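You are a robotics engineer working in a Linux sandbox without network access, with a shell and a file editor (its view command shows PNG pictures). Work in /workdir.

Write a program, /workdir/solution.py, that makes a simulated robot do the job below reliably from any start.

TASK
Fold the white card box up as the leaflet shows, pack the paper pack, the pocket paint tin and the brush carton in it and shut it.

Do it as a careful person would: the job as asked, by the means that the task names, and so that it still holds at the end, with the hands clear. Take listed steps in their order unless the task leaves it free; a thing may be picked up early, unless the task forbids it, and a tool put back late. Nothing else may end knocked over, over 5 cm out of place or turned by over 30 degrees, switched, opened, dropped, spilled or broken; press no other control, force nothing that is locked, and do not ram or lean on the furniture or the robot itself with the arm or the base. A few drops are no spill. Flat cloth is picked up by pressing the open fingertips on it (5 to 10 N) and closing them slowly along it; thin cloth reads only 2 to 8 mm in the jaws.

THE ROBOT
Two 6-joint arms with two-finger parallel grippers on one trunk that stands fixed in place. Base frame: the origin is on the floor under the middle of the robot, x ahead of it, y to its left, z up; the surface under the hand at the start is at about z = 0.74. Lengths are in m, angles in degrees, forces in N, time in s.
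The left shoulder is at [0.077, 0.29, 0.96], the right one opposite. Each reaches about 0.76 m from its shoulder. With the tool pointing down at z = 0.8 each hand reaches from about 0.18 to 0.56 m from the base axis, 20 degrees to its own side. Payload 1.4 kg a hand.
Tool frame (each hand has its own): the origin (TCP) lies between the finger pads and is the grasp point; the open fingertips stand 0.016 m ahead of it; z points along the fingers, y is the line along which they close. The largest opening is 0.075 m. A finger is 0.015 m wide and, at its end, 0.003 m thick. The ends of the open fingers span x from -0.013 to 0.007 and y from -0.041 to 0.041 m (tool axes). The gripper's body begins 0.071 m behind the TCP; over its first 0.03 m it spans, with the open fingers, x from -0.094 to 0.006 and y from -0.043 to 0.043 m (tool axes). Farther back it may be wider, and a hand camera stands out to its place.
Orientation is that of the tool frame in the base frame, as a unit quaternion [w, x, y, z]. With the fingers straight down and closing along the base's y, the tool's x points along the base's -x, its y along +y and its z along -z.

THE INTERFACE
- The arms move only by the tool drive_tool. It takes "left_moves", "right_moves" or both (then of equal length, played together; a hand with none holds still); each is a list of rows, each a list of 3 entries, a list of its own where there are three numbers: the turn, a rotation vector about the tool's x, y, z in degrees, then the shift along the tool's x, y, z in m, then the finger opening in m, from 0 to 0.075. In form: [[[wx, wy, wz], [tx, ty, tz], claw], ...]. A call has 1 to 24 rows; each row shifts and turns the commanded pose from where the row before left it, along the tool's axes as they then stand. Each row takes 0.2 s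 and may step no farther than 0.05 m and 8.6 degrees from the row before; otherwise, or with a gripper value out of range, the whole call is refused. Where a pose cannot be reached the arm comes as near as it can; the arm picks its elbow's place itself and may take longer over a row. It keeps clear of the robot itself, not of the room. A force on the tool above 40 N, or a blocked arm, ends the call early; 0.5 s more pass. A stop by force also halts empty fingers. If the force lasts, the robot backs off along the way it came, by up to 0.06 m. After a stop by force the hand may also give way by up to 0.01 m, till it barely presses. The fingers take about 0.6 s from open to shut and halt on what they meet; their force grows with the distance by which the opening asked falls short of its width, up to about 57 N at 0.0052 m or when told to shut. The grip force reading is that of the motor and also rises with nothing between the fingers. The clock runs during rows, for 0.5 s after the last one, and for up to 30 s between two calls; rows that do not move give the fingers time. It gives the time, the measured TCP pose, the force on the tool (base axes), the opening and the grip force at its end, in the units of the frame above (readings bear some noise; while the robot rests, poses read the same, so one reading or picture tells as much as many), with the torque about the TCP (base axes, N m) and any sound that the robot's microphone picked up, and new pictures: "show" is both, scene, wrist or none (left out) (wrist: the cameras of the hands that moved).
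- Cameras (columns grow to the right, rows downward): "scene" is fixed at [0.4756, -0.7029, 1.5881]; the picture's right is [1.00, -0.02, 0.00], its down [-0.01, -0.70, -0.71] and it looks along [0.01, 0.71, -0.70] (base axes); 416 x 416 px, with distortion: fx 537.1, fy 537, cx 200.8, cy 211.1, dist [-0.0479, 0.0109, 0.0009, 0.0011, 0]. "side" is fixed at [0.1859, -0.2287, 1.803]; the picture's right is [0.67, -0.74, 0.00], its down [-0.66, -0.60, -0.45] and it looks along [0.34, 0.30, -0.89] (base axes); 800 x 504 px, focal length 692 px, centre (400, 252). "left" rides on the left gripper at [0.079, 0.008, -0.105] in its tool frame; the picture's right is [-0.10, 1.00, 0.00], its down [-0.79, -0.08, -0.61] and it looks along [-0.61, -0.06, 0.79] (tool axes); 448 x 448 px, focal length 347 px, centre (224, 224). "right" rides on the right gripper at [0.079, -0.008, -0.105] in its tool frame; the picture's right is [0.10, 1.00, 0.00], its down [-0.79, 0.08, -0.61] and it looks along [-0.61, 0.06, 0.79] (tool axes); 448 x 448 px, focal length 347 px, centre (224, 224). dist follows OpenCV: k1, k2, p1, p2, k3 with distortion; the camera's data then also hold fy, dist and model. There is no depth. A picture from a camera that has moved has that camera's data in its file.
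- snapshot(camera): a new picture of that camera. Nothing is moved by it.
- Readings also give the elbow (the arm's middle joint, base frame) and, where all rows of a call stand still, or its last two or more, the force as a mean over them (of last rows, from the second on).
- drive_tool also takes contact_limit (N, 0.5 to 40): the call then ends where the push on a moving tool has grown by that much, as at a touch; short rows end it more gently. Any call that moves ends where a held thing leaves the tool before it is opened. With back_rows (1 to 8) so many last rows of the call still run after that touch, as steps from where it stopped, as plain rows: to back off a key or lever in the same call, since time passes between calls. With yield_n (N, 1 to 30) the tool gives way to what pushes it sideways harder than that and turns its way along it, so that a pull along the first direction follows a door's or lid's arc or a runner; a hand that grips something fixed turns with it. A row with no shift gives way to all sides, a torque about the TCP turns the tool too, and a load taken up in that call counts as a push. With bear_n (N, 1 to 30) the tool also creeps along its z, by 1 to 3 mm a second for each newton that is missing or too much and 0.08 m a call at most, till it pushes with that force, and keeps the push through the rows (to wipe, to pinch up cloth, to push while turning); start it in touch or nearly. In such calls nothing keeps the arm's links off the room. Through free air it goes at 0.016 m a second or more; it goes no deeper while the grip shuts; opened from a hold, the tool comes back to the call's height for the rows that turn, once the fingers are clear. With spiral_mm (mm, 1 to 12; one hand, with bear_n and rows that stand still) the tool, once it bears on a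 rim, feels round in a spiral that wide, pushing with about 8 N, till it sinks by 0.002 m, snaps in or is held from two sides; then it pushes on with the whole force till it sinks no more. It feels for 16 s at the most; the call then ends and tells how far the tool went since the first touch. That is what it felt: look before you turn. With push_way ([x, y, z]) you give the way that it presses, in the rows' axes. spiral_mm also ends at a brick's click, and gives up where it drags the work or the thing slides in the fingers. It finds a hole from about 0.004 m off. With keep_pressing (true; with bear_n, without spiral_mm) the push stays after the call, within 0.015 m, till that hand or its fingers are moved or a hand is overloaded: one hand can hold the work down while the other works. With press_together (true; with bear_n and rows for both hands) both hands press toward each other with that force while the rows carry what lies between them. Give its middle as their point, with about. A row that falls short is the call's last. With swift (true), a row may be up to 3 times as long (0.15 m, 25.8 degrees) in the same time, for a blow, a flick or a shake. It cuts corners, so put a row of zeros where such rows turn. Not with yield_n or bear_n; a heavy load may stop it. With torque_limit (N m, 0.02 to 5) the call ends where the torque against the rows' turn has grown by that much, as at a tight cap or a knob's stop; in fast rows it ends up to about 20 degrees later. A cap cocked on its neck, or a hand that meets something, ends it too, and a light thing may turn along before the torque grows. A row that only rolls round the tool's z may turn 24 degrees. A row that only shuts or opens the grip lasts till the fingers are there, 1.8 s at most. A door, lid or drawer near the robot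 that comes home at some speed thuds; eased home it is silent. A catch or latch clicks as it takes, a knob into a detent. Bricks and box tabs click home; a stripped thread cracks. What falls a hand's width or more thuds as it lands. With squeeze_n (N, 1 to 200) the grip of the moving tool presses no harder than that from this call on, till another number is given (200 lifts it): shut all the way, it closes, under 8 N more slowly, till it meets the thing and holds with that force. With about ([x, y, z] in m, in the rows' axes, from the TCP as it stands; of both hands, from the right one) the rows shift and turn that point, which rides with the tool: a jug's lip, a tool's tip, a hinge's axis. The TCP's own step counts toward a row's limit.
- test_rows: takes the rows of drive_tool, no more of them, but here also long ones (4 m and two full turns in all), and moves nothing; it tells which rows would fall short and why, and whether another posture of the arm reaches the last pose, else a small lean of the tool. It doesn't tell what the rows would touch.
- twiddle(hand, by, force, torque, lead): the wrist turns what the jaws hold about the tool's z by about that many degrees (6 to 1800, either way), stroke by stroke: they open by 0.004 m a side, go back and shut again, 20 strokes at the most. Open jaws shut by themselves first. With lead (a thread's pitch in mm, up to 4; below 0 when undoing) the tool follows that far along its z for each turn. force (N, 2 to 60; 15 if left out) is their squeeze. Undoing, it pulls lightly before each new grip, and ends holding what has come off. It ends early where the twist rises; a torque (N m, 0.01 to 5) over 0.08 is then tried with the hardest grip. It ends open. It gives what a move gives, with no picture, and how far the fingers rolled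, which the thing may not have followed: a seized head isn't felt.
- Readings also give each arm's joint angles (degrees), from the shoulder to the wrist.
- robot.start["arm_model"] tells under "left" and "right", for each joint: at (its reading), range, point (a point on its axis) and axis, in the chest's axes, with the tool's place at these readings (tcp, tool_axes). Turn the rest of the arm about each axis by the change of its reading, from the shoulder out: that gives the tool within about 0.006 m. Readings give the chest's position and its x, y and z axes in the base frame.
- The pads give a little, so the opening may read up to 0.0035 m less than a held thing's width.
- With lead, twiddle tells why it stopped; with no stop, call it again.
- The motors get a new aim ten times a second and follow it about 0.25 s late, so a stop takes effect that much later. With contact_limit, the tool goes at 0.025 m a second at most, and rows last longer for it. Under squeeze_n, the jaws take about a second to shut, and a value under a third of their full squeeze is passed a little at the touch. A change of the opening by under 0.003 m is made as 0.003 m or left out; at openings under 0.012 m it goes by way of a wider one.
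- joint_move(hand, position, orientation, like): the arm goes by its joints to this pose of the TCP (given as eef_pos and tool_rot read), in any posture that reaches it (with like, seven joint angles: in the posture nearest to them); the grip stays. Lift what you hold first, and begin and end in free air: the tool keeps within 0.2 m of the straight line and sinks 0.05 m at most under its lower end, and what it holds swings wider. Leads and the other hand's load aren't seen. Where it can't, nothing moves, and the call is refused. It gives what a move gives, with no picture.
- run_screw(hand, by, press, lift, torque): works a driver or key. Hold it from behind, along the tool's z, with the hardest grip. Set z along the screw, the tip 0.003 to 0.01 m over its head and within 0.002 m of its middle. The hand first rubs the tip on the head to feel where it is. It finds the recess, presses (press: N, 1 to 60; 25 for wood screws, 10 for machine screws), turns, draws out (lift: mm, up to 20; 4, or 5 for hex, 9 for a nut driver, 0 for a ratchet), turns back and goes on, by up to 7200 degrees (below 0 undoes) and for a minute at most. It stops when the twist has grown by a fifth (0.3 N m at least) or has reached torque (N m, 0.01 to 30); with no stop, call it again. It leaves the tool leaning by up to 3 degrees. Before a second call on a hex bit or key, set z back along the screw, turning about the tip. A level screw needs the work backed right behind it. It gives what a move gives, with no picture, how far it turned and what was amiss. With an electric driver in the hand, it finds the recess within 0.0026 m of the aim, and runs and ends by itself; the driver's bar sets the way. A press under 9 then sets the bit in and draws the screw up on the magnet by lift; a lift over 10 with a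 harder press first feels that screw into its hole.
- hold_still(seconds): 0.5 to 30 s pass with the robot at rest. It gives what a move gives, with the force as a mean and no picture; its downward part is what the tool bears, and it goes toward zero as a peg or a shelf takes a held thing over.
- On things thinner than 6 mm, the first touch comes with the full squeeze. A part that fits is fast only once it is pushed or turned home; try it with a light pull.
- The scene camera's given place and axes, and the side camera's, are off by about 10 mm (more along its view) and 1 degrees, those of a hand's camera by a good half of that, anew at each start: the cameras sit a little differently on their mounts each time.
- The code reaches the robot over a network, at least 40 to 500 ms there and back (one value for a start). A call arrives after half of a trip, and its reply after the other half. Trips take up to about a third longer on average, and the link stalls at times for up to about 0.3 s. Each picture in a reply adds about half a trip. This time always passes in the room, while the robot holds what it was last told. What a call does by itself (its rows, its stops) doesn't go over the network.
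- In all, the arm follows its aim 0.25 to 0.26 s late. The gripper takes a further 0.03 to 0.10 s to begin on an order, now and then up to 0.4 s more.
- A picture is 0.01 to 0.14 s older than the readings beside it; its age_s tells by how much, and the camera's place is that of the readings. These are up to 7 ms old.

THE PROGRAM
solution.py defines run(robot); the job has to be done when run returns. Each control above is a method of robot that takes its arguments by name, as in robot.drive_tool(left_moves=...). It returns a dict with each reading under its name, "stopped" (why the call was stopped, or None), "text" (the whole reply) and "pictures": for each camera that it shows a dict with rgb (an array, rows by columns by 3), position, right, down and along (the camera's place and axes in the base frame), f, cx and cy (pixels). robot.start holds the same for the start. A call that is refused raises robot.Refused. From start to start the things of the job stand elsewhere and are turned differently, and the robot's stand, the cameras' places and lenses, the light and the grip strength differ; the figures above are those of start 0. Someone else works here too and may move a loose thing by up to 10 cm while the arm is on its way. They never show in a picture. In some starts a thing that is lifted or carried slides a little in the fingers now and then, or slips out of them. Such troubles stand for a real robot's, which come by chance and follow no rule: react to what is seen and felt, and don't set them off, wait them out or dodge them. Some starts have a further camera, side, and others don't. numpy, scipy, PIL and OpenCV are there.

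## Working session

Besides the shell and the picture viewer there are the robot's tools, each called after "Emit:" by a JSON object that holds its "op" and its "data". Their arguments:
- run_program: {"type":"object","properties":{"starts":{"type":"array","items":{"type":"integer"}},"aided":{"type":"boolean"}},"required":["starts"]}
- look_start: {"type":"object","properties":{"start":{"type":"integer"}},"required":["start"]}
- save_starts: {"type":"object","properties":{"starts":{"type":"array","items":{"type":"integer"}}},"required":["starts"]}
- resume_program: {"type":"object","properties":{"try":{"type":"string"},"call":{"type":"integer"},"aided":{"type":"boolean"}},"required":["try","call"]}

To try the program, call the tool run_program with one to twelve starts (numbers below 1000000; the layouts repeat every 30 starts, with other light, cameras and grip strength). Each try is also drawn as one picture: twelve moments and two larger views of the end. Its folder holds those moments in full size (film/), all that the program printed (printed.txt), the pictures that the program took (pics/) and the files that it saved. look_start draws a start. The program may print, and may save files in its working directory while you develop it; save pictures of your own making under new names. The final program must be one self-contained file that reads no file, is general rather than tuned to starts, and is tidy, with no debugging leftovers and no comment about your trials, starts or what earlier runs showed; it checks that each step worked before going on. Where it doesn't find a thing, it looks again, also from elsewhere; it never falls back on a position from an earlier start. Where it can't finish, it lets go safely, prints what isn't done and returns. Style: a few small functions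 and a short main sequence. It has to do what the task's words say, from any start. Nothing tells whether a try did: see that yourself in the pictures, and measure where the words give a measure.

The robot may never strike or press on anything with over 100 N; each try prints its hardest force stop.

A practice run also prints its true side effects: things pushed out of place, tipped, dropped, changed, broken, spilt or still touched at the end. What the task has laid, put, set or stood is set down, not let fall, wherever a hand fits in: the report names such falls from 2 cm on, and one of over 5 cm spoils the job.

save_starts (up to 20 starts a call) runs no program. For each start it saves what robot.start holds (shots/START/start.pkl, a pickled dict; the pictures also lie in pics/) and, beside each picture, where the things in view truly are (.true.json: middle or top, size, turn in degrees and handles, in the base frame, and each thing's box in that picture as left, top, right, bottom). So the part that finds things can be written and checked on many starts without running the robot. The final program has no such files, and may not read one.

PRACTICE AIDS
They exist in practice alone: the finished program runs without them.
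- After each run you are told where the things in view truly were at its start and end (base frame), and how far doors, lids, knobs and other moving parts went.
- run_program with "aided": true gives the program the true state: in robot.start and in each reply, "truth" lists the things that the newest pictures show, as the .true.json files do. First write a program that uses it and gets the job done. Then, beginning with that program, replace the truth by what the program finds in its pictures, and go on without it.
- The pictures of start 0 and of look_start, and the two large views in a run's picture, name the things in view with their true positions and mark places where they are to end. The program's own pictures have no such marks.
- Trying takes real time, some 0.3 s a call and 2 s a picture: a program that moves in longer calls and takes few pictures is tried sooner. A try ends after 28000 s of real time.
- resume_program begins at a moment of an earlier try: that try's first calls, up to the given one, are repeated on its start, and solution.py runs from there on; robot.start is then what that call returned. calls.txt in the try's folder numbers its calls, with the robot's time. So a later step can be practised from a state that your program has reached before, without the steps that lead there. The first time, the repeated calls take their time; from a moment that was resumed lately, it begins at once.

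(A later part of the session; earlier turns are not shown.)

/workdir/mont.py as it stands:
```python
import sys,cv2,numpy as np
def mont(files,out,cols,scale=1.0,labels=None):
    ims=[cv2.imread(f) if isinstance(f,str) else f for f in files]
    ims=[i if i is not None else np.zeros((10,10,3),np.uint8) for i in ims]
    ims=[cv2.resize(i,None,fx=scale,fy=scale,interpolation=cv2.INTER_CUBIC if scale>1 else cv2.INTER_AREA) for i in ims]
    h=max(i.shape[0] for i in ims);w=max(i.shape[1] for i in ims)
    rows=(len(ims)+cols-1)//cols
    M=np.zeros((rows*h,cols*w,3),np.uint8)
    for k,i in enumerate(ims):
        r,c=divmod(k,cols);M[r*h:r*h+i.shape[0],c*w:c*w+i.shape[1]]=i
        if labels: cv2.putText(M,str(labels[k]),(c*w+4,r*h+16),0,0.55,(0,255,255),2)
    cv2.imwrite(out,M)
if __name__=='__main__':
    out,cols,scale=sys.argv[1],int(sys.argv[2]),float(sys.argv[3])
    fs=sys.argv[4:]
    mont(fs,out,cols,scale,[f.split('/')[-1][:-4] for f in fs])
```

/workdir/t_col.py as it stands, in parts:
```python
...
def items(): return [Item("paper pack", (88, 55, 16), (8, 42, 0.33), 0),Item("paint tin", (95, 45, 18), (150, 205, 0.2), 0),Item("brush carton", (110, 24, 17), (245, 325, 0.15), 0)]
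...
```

```bash
cd /workdir && for r in 138 140 142; do for d in runs/${r}_start*; do echo -n "${d#runs/} "; grep -hE " corner | notch |   lid 1| pressed " $d/log.txt | head -4 | sed -E 's/^[0-9]+ //; s/ r\([^ ]*//' | tr '\n' ' '; echo; done; done | cut -c1-200; cat pic.py; grep -nE "edge|ear|see .B|see .W" runs/142_start330/log.txt | cut -c1-120
```

```text
138_start288 pressed l(47,-85,47)F(0,-3,-30)g0   corner l(18,39,177)F(-0,-0,-5)g43   notch l(16,54,56)F(0,-1,-2)g60      lid 153.0 1.5568554 
138_start292 pressed l(50,-85,48)F(0,-2,-29)g0   corner l(15,38,176)F(-0,0,-4)g43   notch l(15,56,55)F(1,-1,-2)g60      lid 151.0 1.9933455 
138_start293 pressed l(54,-84,51)F(-1,-2,-30)g0   corner l(18,40,178)F(-0,-1,-6)g43   notch l(37,43,95)F(-0,-4,-15)g60      lid 149.5 0.2025032 
138_start294 
138_start295 pressed l(48,-85,48)F(0,-2,-29)g0   corner l(20,37,180)F(-0,-0,-6)g43   notch l(18,56,57)F(1,-1,-2)g60      lid 149.5 1.8343756 
138_start296 pressed l(48,-85,48)F(-0,-2,-30)g0   corner l(16,40,177)F(-1,-0,-5)g43   notch l(15,56,56)F(0,-1,-1)g60      lid 152.5 1.3155584 
138_start297 pressed l(49,-87,46)F(-0,-3,-29)g0   corner l(19,40,178)F(1,-2,-6)g43   notch l(17,58,57)F(1,-2,-2)g60      lid 151.0 1.6572511 
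138_start298 pressed l(48,-85,50)F(0,-3,-30)g0   corner l(18,37,178)F(-1,1,-4)g43   notch l(18,54,56)F(-0,-0,-1)g60      lid 152.5 2.0304968 
138_start299 pressed l(48,-83,49)F(0,-3,-30)g0   corner l(17,37,178)F(-0,1,-3)g43   notch l(14,54,56)F(0,0,-0)g60      lid 152.5 1.785219 
138_start300 pressed l(48,-89,48)F(0,-1,-29)g0   corner l(17,36,177)F(-0,1,-3)g43   notch l(14,53,56)F(1,0,-0)g60      lid 151.5 1.8801124 
138_start301 pressed l(47,-85,50)F(0,-3,-30)g0   corner l(17,38,176)F(-0,0,-4)g43   notch l(15,53,56)F(0,1,1)g60      lid 153.0 1.625767 
138_start302 pressed l(50,-84,46)F(0,-3,-29)g0   corner l(17,37,178)F(-0,-0,-5)g43   notch l(15,54,56)F(-0,-0,-1)g60      lid 151.5 1.8980005 
140_start293 pressed l(48,-87,49)F(0,-2,-30)g0   corner l(18,41,177)F(0,-1,-4)g43   notch l(17,55,59)F(1,-1,-2)g60      lid 149.0 1.9505584 
140_start294 pressed l(46,-87,43)F(0,-2,-28)g0   corner l(16,38,176)F(-1,0,-3)g43   notch l(13,55,55)F(1,-1,-1)g60      lid 150.0 1.9289839 
140_start297 pressed l(47,-84,48)F(0,-3,-30)g0   corner l(19,36,178)F(-0,0,-5)g43   notch l(17,54,55)F(1,-0,-0)g60      lid 153.5 1.2666254 
140_start303 pressed l(48,-86,47)F(0,-2,-29)g0   corner l(16,37,178)F(-1,1,-4)g43   notch l(14,54,56)F(0,-0,-1)g60      lid 150.5 1.7395651 
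140_start304 pressed l(46,-86,47)F(0,-1,-29)g0   corner l(17,36,179)F(-1,1,-4)g43   notch l(14,53,58)F(0,0,-1)g60      lid 146.5 1.5697331 
140_start305 pressed l(51,-82,49)F(0,-3,-29)g0   corner l(17,39,177)F(-1,1,-3)g43   notch l(15,55,56)F(0,0,0)g60      lid 154.0 1.514852 
140_start306 pressed l(46,-86,46)F(0,-1,-29)g0   corner l(16,39,179)F(0,-1,-5)g43   notch l(14,56,55)F(1,-1,-2)g60      lid 150.0 2.0077055 
140_start307 pressed l(48,-85,51)F(0,-3,-30)g0   corner l(19,40,177)F(0,-1,-5)g43   notch l(17,58,55)F(1,-2,-3)g60      lid 152.0 1.3501201 
140_start308 pressed l(48,-84,46)F(0,-2,-29)g0   corner l(18,39,177)F(-0,-0,-4)g43   notch l(15,55,56)F(0,-0,-1)g60      lid 153.0 1.4561622 
140_start309 pressed l(48,-84,49)F(0,-2,-30)g0   corner l(18,39,176)F(-0,0,-4)g43   notch l(16,56,56)F(1,-2,-2)g60      lid 152.5 1.6862195 
140_start310 pressed l(47,-85,51)F(0,-3,-30)g0   corner l(17,36,178)F(-0,1,-3)g43   notch l(18,54,58)F(0,-0,-1)g60      lid 151.0 2.0045784 
140_start311 pressed l(47,-87,49)F(0,-2,-29)g0   corner l(21,36,178)F(-1,2,-3)g43   notch l(19,52,58)F(-0,1,-0)g60      lid 151.5 1.586657 
142_start324 pressed l(47,-89,44)F(0,-1,-28)g0   corner l(17,38,177)F(-0,-0,-5)g43   notch l(15,55,56)F(1,-1,-1)g60      lid 150.5 2.035455 
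142_start325 pressed l(48,-84,48)F(0,-3,-30)g0   corner l(17,38,177)F(-0,0,-4)g43   notch l(16,56,56)F(1,-1,-1)g60      lid 151.5 2.0184538 
142_start326 pressed l(49,-81,47)F(0,-3,-30)g0   corner l(16,39,178)F(0,-1,-5)g43   notch l(14,55,58)F(1,-1,-2)g60      lid 151.0 1.7760634 
142_start327 pressed l(47,-89,48)F(0,-2,-29)g0   corner l(19,39,178)F(0,-0,-4)g43   notch l(16,55,57)F(1,-1,-1)g60      lid 151.5 1.6427653 
142_start328 pressed l(45,-84,47)F(0,-3,-29)g0   corner l(17,39,179)F(0,-0,-5)g43   notch l(15,53,57)F(1,-0,-1)g60      lid 151.5 1.299087 
142_start329 pressed l(48,-84,47)F(0,-3,-29)g0   corner l(15,37,176)F(-1,1,-3)g43   notch l(15,56,54)F(-1,-0,-1)g60      lid 152.0 1.4485064 
142_start330 pressed l(48,-85,48)F(1,-3,-30)g0   corner l(18,37,178)F(-0,0,-4)g43   notch l(23,30,132)F(7,-5,-17)g65      lid 162.0 0.41440868 
142_start331 pressed l(49,-84,51)F(0,-2,-29)g0   corner l(20,38,178)F(0,-0,-5)g43   notch l(17,55,57)F(1,-1,-1)g60      lid 153.5 1.7024009 
142_start332 pressed l(47,-84,46)F(-0,-2,-29)g0   corner l(17,37,179)F(-1,1,-4)g43   notch l(16,53,57)F(-0,1,-0)g60      lid 152.5 1.5931339 
142_start333 pressed l(46,-86,46)F(0,-2,-29)g0   corner l(18,40,177)F(0,-1,-5)g43   notch l(15,56,56)F(0,-1,-0)g60      lid 154.0 1.5794587 
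142_start334 pressed l(45,-87,47)F(0,-1,-29)g0   corner l(19,36,180)F(-1,1,-4)g43   notch l(15,53,56)F(-0,0,0)g60      lid 153.5 1.561728 
142_start335 pressed l(48,-84,47)F(-0,-2,-29)g0   corner l(18,38,178)F(-0,0,-4)g43   notch l(15,54,57)F(1,-0,-0)g60      lid 155.0 1.6798034 
"""pic.py run call... -> picture files of these snapshot calls"""
import sys,glob,re
d='runs/'+sys.argv[1]
calls=[l.split() for l in open(d+'/calls.txt')]
snaps=[int(c[0]) for c in calls if c[-1]=='snapshot' or 'snapshot' in c]
files=sorted([f for f in glob.glob(d+'/pics/*.png') if not f.split('/')[-1].startswith('000')],key=lambda f:int(f.split('/')[-1].split('_')[0]))
m=dict(zip(snaps[::-1],files[::-1]))
print(*[m[int(k)] for k in sys.argv[2:] if int(k) in m])
6:   edge 0.3200000000000002 -0.22799999999999976 [408. 197.  -1.]
38:== fold the left back ear t=249 real=218 saved at 138
44:157 ear l(-88,115,25)F(-0,0,-1)g2  
46:167 see LB 90/nan at 402 199 0  
47:== fold the right back ear t=307 real=276 saved at 167
49:176 ear l(87,115,25)F(0,1,-3)g2  
52:189 see RB 91/nan at 398 205 3  
53:== fold the right front ear t=360 real=328 saved at 189
59:209 ear l(87,-118,27)F(-0,-0,-2)g2  
63:== fold the left front ear t=429 real=396 saved at 222
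65:231 ear l(-88,-118,27)F(-0,1,-3)g2  
106:  ! 338 heard: click, click
111:358 see LW -0/nan at 407 192 -1  
113:367 see LW 17/nan at 406 192 -1  
115:376 see LW 28/nan at 406 192 -1  
118:386 see LW 68/nan at 405 193 -1  
120:396 see LW 84/nan at 405 193 -1  
122:406 see LW 82/nan at 405 193 -1  
124:416 see LW 96/nan at 405 193 -1  
125:420 see RW 0/nan at 405 193 -1  
127:429 see RW 17/nan at 405 193 -1  
129:438 see RW 29/nan at 403 193 -1  
132:448 see RW 69/nan at 406 194 -2  
134:458 see RW 90/nan at 406 194 -2  
204:  ! 625 heard: thud, thud, thud, thud
214:Not done: shut the box, press the front edge home
```

```bash
cd /workdir && ls runs/142_start330/pics | tail -42 | tr '\n' ' '; ls runs/142_start330/film; sed -n '585,628p' runs/142_start330/calls.txt | cut -c1-100
```

```text
607_right.json 607_right.png 609_right.json 609_right.png 615_right.json 615_right.png 617_right.json 617_right.png 628_left.json 628_left.png 633_left.json 633_left.png 634_side.json 634_side.png 635_left.json 635_left.png 641_left.json 641_left.png 645_right.json 645_right.png 646_side.json 646_side.png 652_left.json 652_left.png 653_side.json 653_side.png 670_right.json 670_right.png 684_right.json 684_right.png 685_side.json 685_side.png 686_scene.json 686_scene.png 693_side.json 693_side.png 694_scene.json 694_scene.png 701_side.json 701_side.png 702_scene.json 702_scene.png 00_0s.png
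01_47s.png
02_102s.png
03_130s.png
04_210s.png
05_324s.png
06_502s.png
07_656s.png
08_808s.png
09_949s.png
10_1172s.png
11_1253s.png
585 1092.8 s snapshot
586 1098.3 s drive_tool
587 1103.7 s drive_tool
588 1105.0 s drive_tool
589 1105.2 s snapshot
590 1105.4 s snapshot
591 1110.1 s drive_tool
592 1111.7 s drive_tool
593 1114.1 s drive_tool
594 1119.2 s drive_tool
595 1119.3 s snapshot
596 1119.6 s snapshot
597 1124.4 s drive_tool
598 1128.5 s drive_tool
599 1132.8 s drive_tool
600 1134.0 s drive_tool
601 1137.9 s drive_tool
602 1139.6 s drive_tool
603 1145.1 s drive_tool
604 1148.1 s drive_tool
605 1150.0 s drive_tool
606 1155.5 s drive_tool
607 1159.6 s drive_tool
608 1165.1 s drive_tool
609 1167.5 s drive_tool
610 1169.4 s drive_tool
611 1172.1 s drive_tool
612 1172.2 s snapshot
613 1174.2 s drive_tool
614 1175.7 s drive_tool
615 1176.8 s drive_tool
616 1178.1 s drive_tool
617 1179.2 s drive_tool
618 1183.3 s drive_tool
619 1186.4 s drive_tool
620 1188.2 s drive_tool
621 1190.1 s drive_tool
622 1193.6 s drive_tool
623 1197.0 s drive_tool
624 1198.4 s drive_tool
625 1202.1 s drive_tool
626 1202.3 s snapshot
627 1202.5 s snapshot
628 1202.8 s snapshot
```

```bash
cd /workdir && P=runs/142_start330/pics; python3 mont.py /tmp/a.png 3 1.3 $P/670_right.png $P/652_left.png $P/645_right.png $P/641_left.png runs/142_start330/film/10_1172s.png runs/142_start330/film/09_949s.png; sed -n '105,140p' runs/142_start330/log.txt | cut -c1-160
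```

```text
337 wiggle gf44 l(48,-84,47)F(0,-3,-30)g0 r(-35,-77,12)F(-1,-0,1)g8  
  ! 338 heard: click, click
338 wiggle gf0 l(48,-84,46)F(0,-3,-30)g0 r(-36,-77,12)F(-1,-0,1)g13  
== fold the wings and flap t=658 real=624 saved at 349
353 see at 408 194 -1  
355 clamp r(-57,-75,25)F(0,0,-8)g9  
358 see LW -0/nan at 407 192 -1  
  prise 63/68 gf16 z1 lean 27 g58/43 gf8 [nan] guess 20
367 see LW 17/nan at 406 192 -1  
  prise 62/68 gf16 z1 lean 25 g52/38 gf8 [nan] guess 32
376 see LW 28/nan at 406 192 -1  
379 pinched 16 gf36 l(-81,210,26)F(-0,-0,-1)g2  
381 bent 125 l(-68,211,23)F(-2,0,-3)g2  
386 see LW 68/nan at 405 193 -1  
390 crushed 24 gf0 l(-52,215,8)F(0,-0,-24)g22  
396 see LW 84/nan at 405 193 -1  
400 crushed 21 gf0 l(-51,215,7)F(1,0,-23)g20  
406 see LW 82/nan at 405 193 -1  
410 crushed 19 gf0 l(-53,214,6)F(1,-0,-24)g20  
416 see LW 96/nan at 405 193 -1  
420 see RW 0/nan at 405 193 -1  
  prise 71/68 gf10 z-1 lean 22 g66/51 gf7 [nan] guess 18
429 see RW 17/nan at 405 193 -1  
  prise 69/68 gf9 z-1 lean 21 g58/44 gf7 [nan] guess 30
438 see RW 29/nan at 403 193 -1  
441 pinched 16 gf20 l(84,215,26)F(-0,0,-1)g3  
443 bent 130 l(65,216,21)F(8,2,-9)g3  
448 see RW 69/nan at 406 194 -2  
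452 crushed 20 gf0 l(35,207,-3)F(0,1,-25)g22  
458 see RW 90/nan at 406 194 -2  
461 see flap 0/nan at 407 194 -2  
464 see flap 0/nan at 407 193 -2  
  prise 70/68 gf12 z2 lean 25 g62/49 gf10 [nan] guess 20
473 see flap 18/nan at 407 195 -2  
  prise 67/68 gf12 z2 lean 23 g56/42 gf8 [nan] guess 34
482 see flap 29/nan at 407 196 -2  
```

View /tmp/a.png

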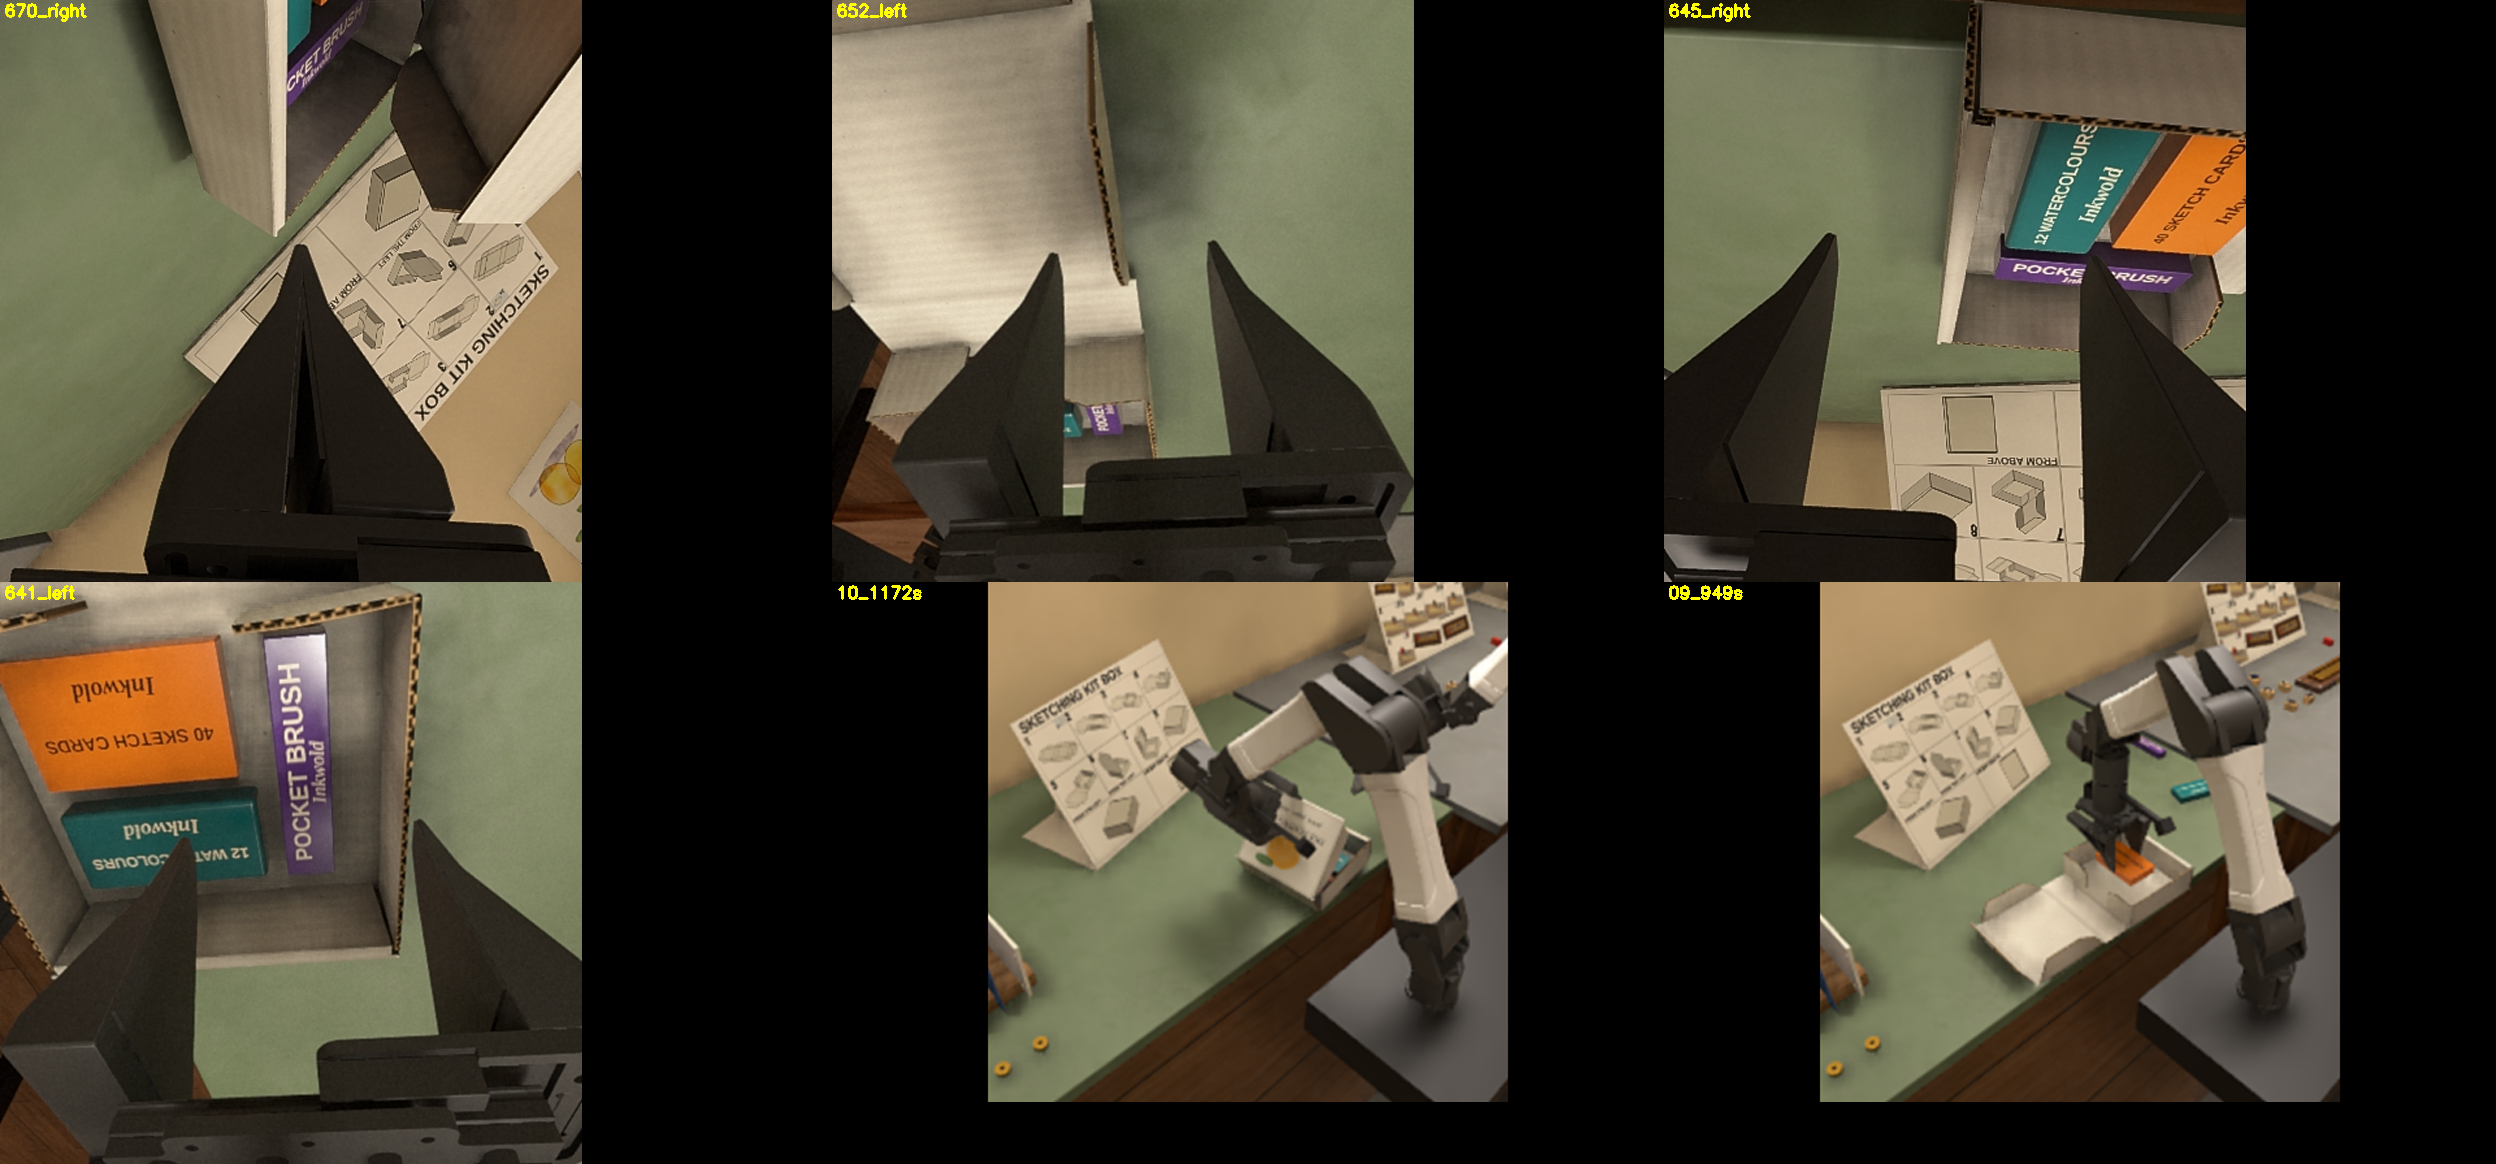

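```bash
cd /workdir && cat t_trace2.py; echo ------; cat t_trace3.py; echo -----; cat c_job.py
```

```text
import c_main,c_lid,dev
from c_lid import *
orig=Robot.play
def play(self,tracks,**k):
    if not getattr(self,'tracing',0): return orig(self,tracks,**k)
    n=max(map(len,tracks.values()))
    for i in range(0,n,6):
        ok=orig(self,{a:t[i:i+6] or t[-1:] for a,t in tracks.items()},**k)
        dev.status(self,'..',list(tracks))
        if not ok: return ok
    return True
def shot(self,tracks,**k):
    ok=orig(self,tracks,**k)
    if getattr(self,'tracing',0): self.link.snapshot(camera='scene');self.link.snapshot(camera='side');dev.status(self,'..',list(tracks))
    return ok
Robot.play=shot
u=c_lid.unclamp
def unclamp(bot): bot.tracing=1;u(bot)
c_lid.unclamp=unclamp
------
import c_main,c_lid,dev
from c_lid import *
orig=Robot.play
def shot(self,tracks,**k):
    if not getattr(self,'tracing',0): return orig(self,tracks,**k)
    n=max(map(len,tracks.values()))
    for i in range(0,n,8):
        ok=orig(self,{a:t[i:i+8] or t[-1:] for a,t in tracks.items()},**k)
        self.link.snapshot(camera='side');dev.status(self,'..',list(tracks));dev.lid_state(self)
        if not ok: return ok
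    return True
Robot.play=shot
u=c_lid.lift_lid
def lift(bot): bot.tracing=1;u(bot)
c_lid.lift_lid=lift
def unclamp(bot): raise SystemExit
c_lid.unclamp=unclamp
-----
from c_see import *

# ---------------------------------------------------------------- moving about and looking

PARK = {"left": (0.20, 0.47, 0.97), "right": (0.20, -0.47, 0.97)}
LOOKOUTS = {"left": [((0.42, 0.17), 10), ((0.46, 0.06), 20)],
            "right": [((0.42, -0.14), 15), ((0.31, -0.2), 0), ((0.58, -0.14), 35), ((0.48, -0.32), 20)]}


def azimuth(vector):
    return np.degrees(np.arctan2(vector[1], vector[0]))


class Job(Robot):
    """The robot together with what it knows of the box and the things to pack."""

    def __init__(self, link):
        super().__init__(link)
        self.world = World(self)
        self.fixed = ["side", "scene"] if "side" in link.start["pictures"] else ["scene"]
        self.place, self.gap, self.calibrated = None, None, []
        self.items = [Item("paper pack", (88, 55, 16), (8, 42, 0.33), (-22, 35, 0)),
                      Item("paint tin", (95, 45, 18), (150, 205, 0.2), (-22, -27, 0)),
                      Item("brush carton", (110, 24, 17), (245, 325, 0.15), (52, 4, -90))]

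    @property
    def box(self):
        return self.world.box

    def picture(self, name):
        picture = Picture(name, self.link.snapshot(camera=name)["pictures"][name], self)
        picture.calibrate(self.world.state[World.PARTS[name]])
        return picture

    def rise(self, arm, height):
        tip, R = arm.goal
        if tip[2] < TABLE + height - 0.003:
            self.move(arm, np.r_[tip[:2], TABLE + height], R)

    def travel(self, arm, tip, R, opening=None, height=0.1):
        """Go to a pose by way of free air."""
        self.rise(arm, height)
        above = np.r_[tip[:2], max(tip[2], TABLE + height)]
        q = arm.posture(above, R, exact=False)
        if q is None or not self.swing(arm, q, opening):
            raise Failed(f"the {arm.name} hand cannot get there")
        if tip[2] < above[2] - 0.001:
            self.move(arm, tip, R)

    def park(self, arm, height=0.08):
        tip = np.array(PARK[arm.name])
        if np.linalg.norm(arm.goal[0] - tip) > 0.04:
            self.travel(arm, tip, tool(azimuth(tip - arm.points[0])), OPEN, height)

    def stand_clear(self):
        """Let go of everything and take both hands away."""
        for arm in self.arms:
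            for move in (lambda: self.follow({arm: [(None, None, min(arm.width + 0.012, OPEN), FREE)] * 4}, squeeze_n=200),
                         lambda: self.rise(arm, 0.04), lambda: self.rise(arm, 0.1), lambda: self.park(arm, 0)):
                with contextlib.suppress(Failed, self.link.Refused):
                    move()

    def overview(self):
        """Pictures from the fixed cameras, for which the parked left arm turns out of their way."""
        self.stand_clear()
        arm, parked = self.left, self.left.aim
        if np.linalg.norm(arm.goal[0] - PARK["left"]) < 0.04:
            self.swing(arm, np.r_[100 * arm.axes[0, 2], parked[1:]])
        pictures = [self.picture(name) for name in self.fixed]
        self.swing(arm, parked)
        return pictures

    def lookouts(self, names):
        """Pictures from the hands' cameras, each from another place high over the table."""
        for name in names:
            arm, other = self.arms if name == "left" else self.arms[::-1]
            for point, lean in LOOKOUTS[name]:
                ahead = azimuth(point - arm.points[0][:2])
                self.park(other)
                self.travel(arm, np.r_[point, TABLE + 0.17], tool(ahead, lean, ahead), OPEN, 0.08)
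                yield self.picture(name)

    def calibrate(self, arm, target):
        """Learn the arm's errors from several views of the blank."""
        if arm.name in self.calibrated:
            return
        ahead, reach = azimuth(target - arm.points[0]), np.clip(np.linalg.norm((target - arm.points[0])[:2]), 0.36, 0.54)
        pictures = []
        for farther, height, roll, lean, aside in ((-0.06, 0.17, 0, 5, 0), (0.0, 0.13, 70, 15, 30),
                                                   (0.02, 0.1, -70, 15, -30), (-0.1, 0.1, 0, 20, 0)):
            tip = arm.points[0] * [1, 1, 0] + yaw(ahead) @ [reach + farther, 0, TABLE + height]
            self.travel(arm, tip, tool(ahead + roll, max(lean, 220 * (reach + farther - 0.41)), ahead + aside), OPEN)
            pictures.append(self.picture(arm.name))
            if not self.world.observe(pictures[-1]):
                self.world.relocate([self.picture(name) for name in self.fixed], ())
                self.world.observe(pictures[-1])
            dev.check(self, pictures[-1:], (), [1])
        self.world.observe_fingertips(pictures)
        self.calibrated.append(arm.name)

    def survey(self, arm, names=()):
        """Find the box again after it was handled, and the angle that some creases have kept."""
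        world = self.world
        names = sorted({*names, *world.doubtful()}, key=NAMES.index)
        pictures = [self.picture(name) for name in (arm.name, self.fixed[0])] if arm else self.overview()
        shares = world.relocate(pictures, names)
        if names:
            for k, name in enumerate(names):
                world.scan(pictures, name, names[k + 1:])
            shares = np.maximum(shares, [world.observe(picture) for picture in pictures])
        dev.check(self, pictures, names, shares)
        if not any(shares):
            raise Failed("the box is not to be seen")

    def pin(self, arm, point, R, push, way):
        """Hold the card down with the shut fingertips, which come in from the side."""
        self.travel(arm, point + 0.05 * UP - way, R, 0.0)
        self.move(arm, point + 0.012 * UP, step=0.02)
        self.follow({arm: [(point - 0.003 * UP, R), (point, R, None, wrench(push))]}, step=0.008)
        miss = arm.pose[0] - point
        if miss[2] > 0.008 or np.linalg.norm(miss) > 0.025:
            raise Failed(f"the {arm.name} hand cannot hold the box down")

    def unpin(self, arm, way):
        tip = arm.goal[0]
        self.retreat(arm, [(None, None, None, FREE), (tip + 0.015 * UP,), (tip + 0.07 * UP - way,)])
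```

```bash
cd /workdir && cat c_fold.py
```

```text
from c_job import *

# ---------------------------------------------------------------- folding

# Panels that are raised from the table: width, places along the crease (mm) and tilts at which the hand clears the rest.
TILTS = (0, 12, -12, 24, -24, 36)
FLAT = {"left side": (49.7, (30, 50, 0, -30), TILTS), "right side": (49.7, (30, 50, 0, -30), TILTS),
        "left wing": (40.7, (15,), TILTS), "right wing": (40.7, (15,), TILTS),
        "flap": (41.4, (-25,), (0, 12, 24)), "inner": (50.1, (-18,), (13, 24))}


class Crease:
    """A panel whose crease lies on the table, seen in a cut across the crease."""

    def __init__(self, box, name, along=0.0, blade=1, tilt=0.0):
        k = NAMES.index(name)
        self.name, self.hold = name, (along, blade, tilt)
        self.creases = ("top", "inner") if name == "inner" else (name,)
        self.axis = box.hinges[k]
        self.out = cross(UP, self.axis)
        way = box.axes[:, 1] if abs(self.axis @ box.axes[:, 1]) > 0.5 else box.axes[:, 0]
        self.origin = np.mean([box.pivots[NAMES.index(n)] for n in self.creases], axis=0) + along / 1000 * way
        self.width, self.angle = FLAT[name][0], sum(box[n] for n in self.creases)
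        self.upright = tool(azimuth(blade * self.axis), tilt, azimuth(blade * self.axis))

    def point(self, out, up):
        """A point out from the crease and up from the table, in mm."""
        return np.r_[self.origin[:2], TABLE] + (out * self.out + up * UP) / 1000

    def arc(self, angle, radius, behind=0.0):
        """A point on the panel folded to an angle, or behind it."""
        return self.origin + about(self.axis, angle) @ (radius * self.out - behind * UP) / 1000

    def expect(self, bot, angle, spread):
        bot.world.expect(self.name, angle - sum(bot.box[name] for name in self.creases[:-1]), spread)

    def hand(self, lean):
        """Jaws across the crease, turned about it the way that the panel folds."""
        return about(self.axis, lean) @ self.upright

    def straddle(self, inner, outer, depth=0.0):
        """Tip, turn and opening that put the inner fingertip on one point, and the outer pad on another."""
        span = outer - inner
        lean = np.degrees(np.arctan2(span[2], span @ self.out) - np.arcsin(depth / np.linalg.norm(span)))
        opening = np.sqrt(span @ span - depth ** 2)
        return inner + about(self.axis, lean) @ self.out * opening / 2, self.hand(lean), opening


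def reach_crease(bot, arm, name):
    """A place along the crease and a turn of the hand at which it can do all its work there."""
    _, places, tilts = FLAT[name]
    if "side" in name and bot.box["left back ear"] > 30:         # the fingers widen upward and would bend an ear open
        places = (14, 0, -14)
    for most, tilt, along, blade in itertools.product((35, 28, 21), tilts, places, (1, -1)):
        poses = [(5, 20, most), (-15, 25, most), (28, 0, -3), (15, 80, 0), (-45, 80, 0), (10, 15, 18), (-35, 5, 10)]
        crease = Crease(bot.box, name, along, blade, tilt)
        if all(arm.posture(crease.point(out, up), crease.hand(lean)) is not None for out, up, lean in poses):
            return crease
    raise Failed(f"the {name} is out of reach")


def sprung(peak):
    """The angle that a crease keeps after it was bent to a peak."""
    return max(0.68 * (peak - 18), 0.0)


def bear_down(bot, arm, tip, R, push, aside=0.0):
    """Lower the open jaws onto the card and press."""
    low = tip + 0.012 * UP
    bot.follow({arm: [(np.r_[(tip + aside)[:2], arm.goal[0][2]], R, OPEN), (low + aside,)]}, step=0.02)
    bot.follow({arm: [(low - 0.004 * UP,), (tip - 0.001 * UP,), (tip - 0.002 * UP, R, OPEN, push)]}, step=0.006, swing=4)


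def lift_off(bot, arm, crease):
    tip = arm.goal[0]
    bot.retreat(arm, [(None, None, OPEN, arm.push / 2), (None, None, OPEN, FREE), (tip + 0.01 * UP,), (tip + 0.015 * UP,),
                      (crease.point(12, 75), crease.hand(0))])


def prise(bot, arm, crease):
    """Lift a panel by its edge, with the inner fingertip holding the card down."""
    start = crease.angle if crease.angle > 4 else 0
    edge = crease.arc(start, crease.width, 1.4)
    depth = edge[2] - TABLE
    inner = edge + (CARD - depth) * UP - (OPEN - 0.007) * crease.out
    tip, R, _ = crease.straddle(inner, edge + 0.007 * crease.out, depth)
    bear_down(bot, arm, tip, R, wrench(-19 * UP, 0.5 * (inner - tip)))
    tip, R, span = crease.straddle(inner, edge, depth)
    bot.follow({arm: [(tip - 0.002 * UP, R, span - 0.015)] * 3}, squeeze_n=12)
    dev.note = '%.0f/%.0f gf%.0f z%.0f' % (1000 * arm.width, 1000 * span, arm.grip, 1000 * (arm.pose[0][2] - TABLE))
    crease.expect(bot, crease.angle + 3, 6)
    if arm.width > span - 0.011:
        inner = edge + (CARD - depth) * UP - arm.width * crease.out
        down, pull = (29, 0) if crease.name == "right side" else (27, 4.5)       # the loose blank slides easily that way
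        steps = []
        for share in np.linspace(1, 6, 6) / 6:
            angle = start + 46 * share
            edge = crease.arc(angle, crease.width, 1.4)
            tip, R, span = crease.straddle(inner, edge, depth)
            raising = about(crease.axis, angle) @ UP * 4 * min((angle - start) / 15, 1)
            steps.append((tip - 0.002 * UP, R, span - 0.015,
                          wrench(-down * UP - pull * share * crease.out, inner - tip) + wrench(raising, edge - tip)))
        bot.play({arm: arm.track(steps, 0.05, 16)})
        if arm.grip > 2:
            R = arm.pose[1]
            height = 0.004 + arm.width * abs(R[2, 1]) + depth * abs(R[2, 2])
            crease.expect(bot, max(sprung(np.degrees(np.arcsin(min(1000 * height / crease.width, 1)))), start), 3)
    dev.prised(bot, arm, crease)
    lift_off(bot, arm, crease)


def pinch(bot, arm, crease):
    """Close the jaws on a raised panel while they lift it; gives how far from the crease they hold it, or None."""
    R = crease.hand(0)
    floor = 0.028 if "side" in crease.name and bot.box["front"] > 80 else 0.004      # stay above what is packed
    depth = min(crease.arc(crease.angle, crease.width, 1.4)[2] - TABLE - floor, 0.03)

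    def pose(angle, gap=None):
        slant = np.radians(angle)
        gap = depth / np.tan(slant) + CARD / np.sin(slant) if gap is None else gap
        return crease.arc(angle, crease.width, 1.4) - depth * UP - crease.out * gap / 2, R, max(gap - 0.003, 0)

    tip = pose(crease.angle, OPEN - 0.026)[0]
    bot.follow({arm: [(np.r_[tip[:2], arm.goal[0][2]], R, OPEN), (tip,)]}, step=0.015)
    angles = np.degrees(np.arctan2(1, np.linspace(1 / np.tan(np.radians(crease.angle)), 0, 9)))
    bot.follow({arm: [pose(angle) for angle in angles]}, step=0.012)
    bot.follow({arm: [(None, None, 0.0)] * 4})
    dev.status(bot, 'pinched %.0f gf%.0f' % (1000 * depth, arm.grip), [arm])
    return crease.width - 1000 * depth if arm.width > 0.001 else None


def farthest(arm, crease, radius):
    """How far the hand can turn a pinched panel."""
    most = 115
    while most < 130 and arm.posture(crease.arc(most + 5, radius), crease.hand(most - 80)) is not None:
        most += 5
    return most


def bend(bot, arm, crease, radius, most):
    """Turn a pinched panel past upright and back."""
    path = [(crease.arc(angle, radius), crease.hand(angle - 90), 0.0) for angle in np.linspace(90, most, 8)]
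    bot.follow({arm: [(*pose, np.r_[-2 * UP, 0.3 * crease.axis]) for pose in path[1:]]}, swing=8)
    bot.link.hold_still(seconds=1.5)
    dev.status(bot, 'bent %d' % most, [arm])
    bot.follow({arm: [(*pose, FREE) for pose in path[-2::-1]]}, swing=8)
    crease.expect(bot, sprung(most), 8)


def crush(bot, arm, crease, most):
    """Push a standing panel over with the outer finger, while the inner fingertip holds the card down."""
    radius = 0.6 * crease.width
    depth = (crease.width - radius) / 1000
    inner = crease.point(-crease.width - 3, 2.8)
    steps = []
    for angle in np.linspace(crease.angle, most, 12):
        contact, beyond = (crease.width, depth) if angle < 122 else (radius, 0.0)
        tip, R, span = crease.straddle(inner, crease.arc(angle, contact, 1.4), beyond)
        outer = 2 * tip - inner
        load = np.interp(angle, [crease.angle, 100, 150], [0, 5, 11]) * (about(crease.axis, angle) @ UP)
        steps.append((tip, R, span - 0.001, wrench(-25 * UP - load, inner - tip) + wrench(load, outer - tip)))
    tip, R, _ = crease.straddle(inner, inner + OPEN * about(crease.axis, 6) @ crease.out)
    bear_down(bot, arm, tip, R, wrench(-19 * UP, inner - tip), 0.016 * crease.out)
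    bot.play({arm: arm.track(steps, 0.05, 12)})
    bot.link.hold_still(seconds=1.5)
    dev.status(bot, 'crushed %.0f gf%.0f' % (dev.leaned(bot, arm, crease), arm.grip), [arm])
    bot.play({arm: arm.track([(*step[:3], step[3] * share) for step, share in zip(steps[::-2], (1, 1, 0.8, 0.6, 0.4))], 0.05, 12)})
    crease.expect(bot, sprung(most - 5), 8)
    lift_off(bot, arm, crease)


def let_go(bot, arm):
    tip = arm.goal[0]
    bot.follow({arm: [(tip, None, 0.03, FREE)] * 2 + [(tip, None, OPEN), (np.r_[tip[:2], TABLE + 0.085],)]})


def find_crease(bot, arm, name):
    """Hover over a panel and measure it."""
    crease = reach_crease(bot, arm, name)
    bot.travel(arm, crease.point(12 if crease.angle < 60 else -45, 80), crease.hand(0), OPEN, 0.08)
    bot.survey(arm, (name,))
    return Crease(bot.box, name, *crease.hold)


def take_panel(bot, arm, name):
    """Raise a panel until the jaws hold it upright; gives its crease and the radius held."""
    for _ in range(8):
        crease = find_crease(bot, arm, name)
        if crease.angle < 23:
            prise(bot, arm, crease)
        elif radius := pinch(bot, arm, crease):
            crease.expect(bot, max(sprung(90), crease.angle), 8)
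            return crease, radius
        else:
            crease.expect(bot, crease.angle, 12)
            let_go(bot, arm)
    raise Failed(f"the {name} does not come up")


def fold_panel(bot, arm, name, wanted, peak):
    """Fold a panel so far past upright that it keeps the wanted angle when it springs back."""
    crushed = 0
    for _ in range(12):
        if "side" in name:
            set_box(bot, bot.place, (28, 40, 12))
        crease = find_crease(bot, arm, name)
        if crease.angle > wanted - max(crushed - 2, 0):
            return
        if crease.angle < 23:
            prise(bot, arm, crease)
        elif crease.angle > 62:
            crush(bot, arm, crease, peak + 3 * crushed)
            crushed += 1
        else:
            if radius := pinch(bot, arm, crease):
                bend(bot, arm, crease, radius, min(peak, farthest(arm, crease, radius)))
            else:
                crease.expect(bot, crease.angle, 12)
            let_go(bot, arm)
    raise Failed(f"the {name} does not stay up")


def carry(bot, arm, place):
    """Slide the box that the hand holds toward another place, as far as the hand can turn."""
    world, (tip, R), centre = bot.world, arm.goal, bot.box.centre
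    start = world.state[world.PLACE].copy()
    change = np.r_[place[:2] - start[:2], wrap(place[2] - start[2])]
    path, done = [(tip, R)], np.zeros(3)
    for step in np.linspace(0, change, 3 + int(abs(change[2]) / 8))[1:]:
        pose = centre + np.r_[step[:2], 0] / 1000 + yaw(step[2]) @ (tip - centre), yaw(step[2]) @ R
        if arm.posture(*pose) is None:
            break
        path, done = path + [pose], step
    bot.follow({arm: path}, step=0.012, swing=4)
    dev.status(bot, 'carried', [arm])
    world.reset(world.PLACE, start + done, [6, 6, 2])


def set_box(bot, place, within=(13, 14, 3.5)):
    """Bring the box to a place (x, y in mm, yaw) by one of its sides, unless it is there."""
    for _ in range(6):
        miss = bot.world.state[World.PLACE] - place
        if np.all(np.abs([*miss[:2], wrap(miss[2])]) < within):
            return
        nearest = 0.215 if bot.box["left side"] > 23 else 0.245
        side, outward = ("left side", -1) if bot.box.at(-136, 30)[0] > nearest else ("right side", 1)
        bot.park(bot.right)
        take_panel(bot, bot.left, side)
        if abs(wrap(miss[2])) > 70:                      # crosswise, the blank needs more room in front of the robot
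            carry(bot, bot.left, [455, bot.box.centre[1] * 1000, bot.box.yaw])
            carry(bot, bot.left, [455, bot.box.centre[1] * 1000, 50 * np.sign(wrap(miss[2]))])
        if abs(wrap(bot.box.yaw - place[2])) <= 70:      # the side shoves the box when it springs back
            carry(bot, bot.left, np.add(place, [0.45 * outward * (85 - bot.box[side]), 0, 0]))
        let_go(bot, bot.left)
        bot.survey(bot.left, (side,))
    raise Failed("the box does not stay in place")


def ear_line(box, name, angle):
    """The foot of an ear's crease, and the way that the ear points when it is turned by an angle."""
    across, along = 1 if "right" in name else -1, 1 if "back" in name else -1
    return box.at(86.5 * across, 73.2 * along), yaw(across * along * angle) @ box.axes[:, 1] * along


def turn_ear(bot, arm, name, most):
    """Pinch an ear and turn it into the box."""
    def pose(angle, height=0.027):
        foot, way = ear_line(bot.box, name, angle)
        return foot + 0.042 * way + height * UP, tool(azimuth(way if "left" in name else -way))

    bot.move(arm, *pose(bot.box[name]), step=0.02)
    bot.move(arm, opening=0.0)
    dev.status(bot, 'ear', [arm])
    if arm.width > 0.001:
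        bot.follow({arm: [pose(angle) for angle in np.linspace(bot.box[name], most, 20)] + [()] * 12}, swing=8)
        dev.status(bot, 'turned', bot.arms)
        bot.follow({arm: [pose(angle) for angle in np.linspace(most, sprung(most), 9)]}, swing=8)
        bot.world.expect(name, sprung(most) - 4, 6)
    bot.follow({arm: [(None, None, 0.04)] * 3 + [(arm.goal[0] + 0.05 * UP,)]})


def squeeze_ear(bot, arm, name, most):
    """Squeeze an ear toward its side wall, with the jaws round the outside of their corner."""
    def pose(angle, height=0.022, slack=0.0):
        half = np.radians(90 - angle / 2)
        foot, way = ear_line(bot.box, name, 90 + angle / 2)
        tip = foot + (0.036 * np.cos(half) - 0.005 - slack / 2) * way + 0.6 * slack * bot.box.axes[:, 0] + height * UP
        return tip, tool(azimuth(-way)), 0.072 * np.sin(half) + CARD + slack, wrench(2 * np.sin(half) * way * (slack == 0))

    start, rest = bot.box[name], sprung(most) - 4
    bot.follow({arm: [pose(start, 0.075, 0.018), pose(start, 0.022, 0.018)]}, step=0.02, swing=8)
    bot.follow({arm: [pose(angle) for angle in np.linspace(start, most, 12)] + [()] * 15}, swing=8)
    dev.status(bot, 'squeezed', bot.arms)
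    bot.follow({arm: [pose(angle, 0.022, 0.004) for angle in np.linspace(most, rest, 7)]
                + [pose(rest, 0.022, 0.018), pose(rest, 0.075, 0.018)]}, swing=8)
    bot.world.expect(name, rest, 6)


def fold_ear(bot, name, wanted):
    """Fold an ear in while the right hand holds the card down; on the far side the fingers do not fit behind it."""
    left, right = bot.arms
    far = "right" in name
    for again in range(3):
        foot, way = ear_line(bot.box, name, bot.box[name])
        bot.travel(left, foot + 0.042 * way + 0.075 * UP, tool(azimuth(-way if far else way)), 0.06, 0.075)
        axes, most = bot.box.axes, wanted + 69 + 4 * again
        x, y = (-30 if far else 40, -105) if "back" in name else (-42 if far else 58, -164)
        bot.pin(right, bot.box.at(x, y, 2.8), axes @ tool(0, 45, 62), -21 * UP, 0.055 * axes[:, 1])
        bot.survey(left)
        if bot.box[name] < 60 or not far:
            turn_ear(bot, left, name, 130 if far else most)
        if bot.box[name] > 60 and far:
            squeeze_ear(bot, left, name, most)
        bot.unpin(right, 0.065 * axes[:, 1])
        bot.park(right)
        bot.survey(left, (name,))
        if bot.box[name] > wanted - 4 - 2 * again:
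            return
    raise Failed(f"the {name} does not stay folded")


def fold_inner(bot):
    """Crease the inner wall, and set the box in place by it."""
    arm = bot.left
    for _ in range(3):
        crease, radius = take_panel(bot, arm, "inner")
        carry(bot, arm, bot.place)
        crease = Crease(bot.box, "inner", *crease.hold)
        bend(bot, arm, crease, radius, farthest(arm, crease, radius))
        let_go(bot, arm)
        if find_crease(bot, arm, "inner").angle > 58:
            return
    raise Failed("the inner wall does not stay creased")
```

```bash
cd /workdir && cat > solution.py <<'F'
def run(robot):
    seen={}
    for c in ('side','scene','left','right'):
        r=robot.snapshot(camera=c)
        for t in r['truth']:
            if 'card box' in t['name']: seen[t['name']]=t
    print(' '.join('%s=%.1f'%(k[15:],t['now']) for k,t in seen.items() if 'now' in t))
    t=seen['white card box'];print(t['centre'],t['yaw'],t['tilt'])
F
cp solution.py probe_state.py
```

```text
(no output)
```

Emit:
{"op": "resume_program", "data": {"try": "142_start330", "call": 607, "aided": true}}

```text
start 330: the program ran to its end; ended at 1161 s after 4 calls; force stops 0; side effects: kit box flap is still touched; picture: runs/143_start330/film.png
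truly, at the start (base frame, m): white card box middle [0.475, 0.132, 0.741], turned 18.0 degrees; paper pack middle [0.602, -0.117, 0.748], turned 167.0 degrees; white card box inside top [0.474, 0.134, 0.743], turned 18.0 degrees; pocket paint tin middle [0.498, -0.129, 0.749], turned -110.0 degrees; brush carton middle [0.69, -0.189, 0.748], turned 177.0 degrees; white card box left back ear middle [0.337, 0.193, 0.741], turned to 0.0 degrees (shut 90.0, open 0.0); white card box left side middle [0.368, 0.097, 0.741], turned to 0.0 degrees (shut 90.0, open 0.0); white card box back wall middle [0.443, 0.229, 0.741], turned to -0.0 degrees (shut 90.0, open 0.0); white card box left lid wing middle [0.316, 0.292, 0.741], turned to 0.0 degrees (shut 90.0, open 0.0); white card box lid middle [0.413, 0.32, 0.741], turned to -0.0 degrees (shut 90.0, open 0.0); white card box left front ear middle [0.401, 0.0, 0.741], turned to -0.0 degrees (shut 90.0, open 0.0); white card box front wall middle [0.506, 0.035, 0.741], turned to -0.0 degrees (shut 90.0, open 0.0); white card box right back ear middle [0.549, 0.263, 0.741], turned to 0.0 degrees (shut 90.0, open 0.0); white card box right side middle [0.581, 0.167, 0.741], turned to -0.0 degrees (shut 90.0, open 0.0); white card box wall top middle [0.515, 0.008, 0.741], turned to -0.0 degrees (shut 90.0, open 0.0); white card box inner wall middle [0.524, -0.018, 0.741], turned to -0.0 degrees (shut 90.0, open 0.0)
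truly, at the end (base frame, m): white card box middle [0.408, 0.147, 0.741], turned -1.0 degrees; paper pack middle [0.384, 0.184, 0.751], turned 179.0 degrees; white card box inside top [0.408, 0.149, 0.743], turned -1.0 degrees; pocket paint tin middle [0.386, 0.122, 0.752], turned 179.0 degrees; brush carton middle [0.457, 0.154, 0.751], turned 89.0 degrees; white card box front wall middle [0.407, 0.07, 0.767], turned to 89.5 degrees (shut 90.0, open 0.0); white card box lid flap middle [0.408, 0.18, 0.93], turned to 87.6 degrees (shut 90.0, open 0.0); white card box wall top middle [0.407, 0.074, 0.792], turned to 84.0 degrees (shut 90.0, open 0.0); white card box inner wall middle [0.407, 0.077, 0.768], turned to 95.2 degrees (shut 90.0, open 0.0); white card box lid middle [0.409, 0.212, 0.862], turned to 9.8 degrees (shut 90.0, open 0.0); white card box right lid wing middle [0.491, 0.192, 0.862], turned to 89.9 degrees (shut 90.0, open 0.0); white card box left lid wing middle [0.328, 0.194, 0.862], turned to 94.2 degrees (shut 90.0, open 0.0); white card box right side middle [0.495, 0.146, 0.767], turned to 89.1 degrees (shut 90.0, open 0.0); white card box left side middle [0.321, 0.148, 0.767], turned to 89.0 degrees (shut 90.0, open 0.0); white card box back wall middle [0.409, 0.224, 0.767], turned to 89.7 degrees (shut 90.0, open 0.0); white card box right back ear middle [0.468, 0.217, 0.767], turned to 94.5 degrees (shut 90.0, open 0.0)
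truly, parts that move: white card box left back ear turns from 90 (shut) to 0 (open) degrees: 0 at the start, -4.5 to 160.5 on the way, 90 at the end; white card box left side turns from 90 (shut) to 0 (open) degrees: 0 at the start, 0 to 136.7 on the way, 89 at the end; white card box back wall turns from 90 (shut) to 0 (open) degrees: -0 at the start, -1.3 to 89.7 on the way, 89.7 at the end; white card box left lid wing turns from 90 (shut) to 0 (open) degrees: 0 at the start, 0 to 159.1 on the way, 94.2 at the end; white card box lid turns from 90 (shut) to 0 (open) degrees: -0 at the start, -0.9 to 11 on the way, 9.8 at the end; white card box left front ear turns from 90 (shut) to 0 (open) degrees: -0 at the start, -4.6 to 154.1 on the way, 89.6 at the end; white card box front wall turns from 90 (shut) to 0 (open) degrees: -0 at the start, -0.3 to 90.8 on the way, 89.5 at the end; white card box right back ear turns from 90 (shut) to 0 (open) degrees: 0 at the start, -12.9 to 165.7 on the way, 94.5 at the end
front wall=89.5 lid flap=87.6 wall top=84.0 inner wall=95.2 right front ear=89.6 lid=9.8 left front ear=89.6 right lid wing=89.9 left lid wing=94.2 right side=89.1 left side=89.0 back wall=89.7 right back ear=94.5
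[0.408, 0.147, 0.741] -1.0 0
```

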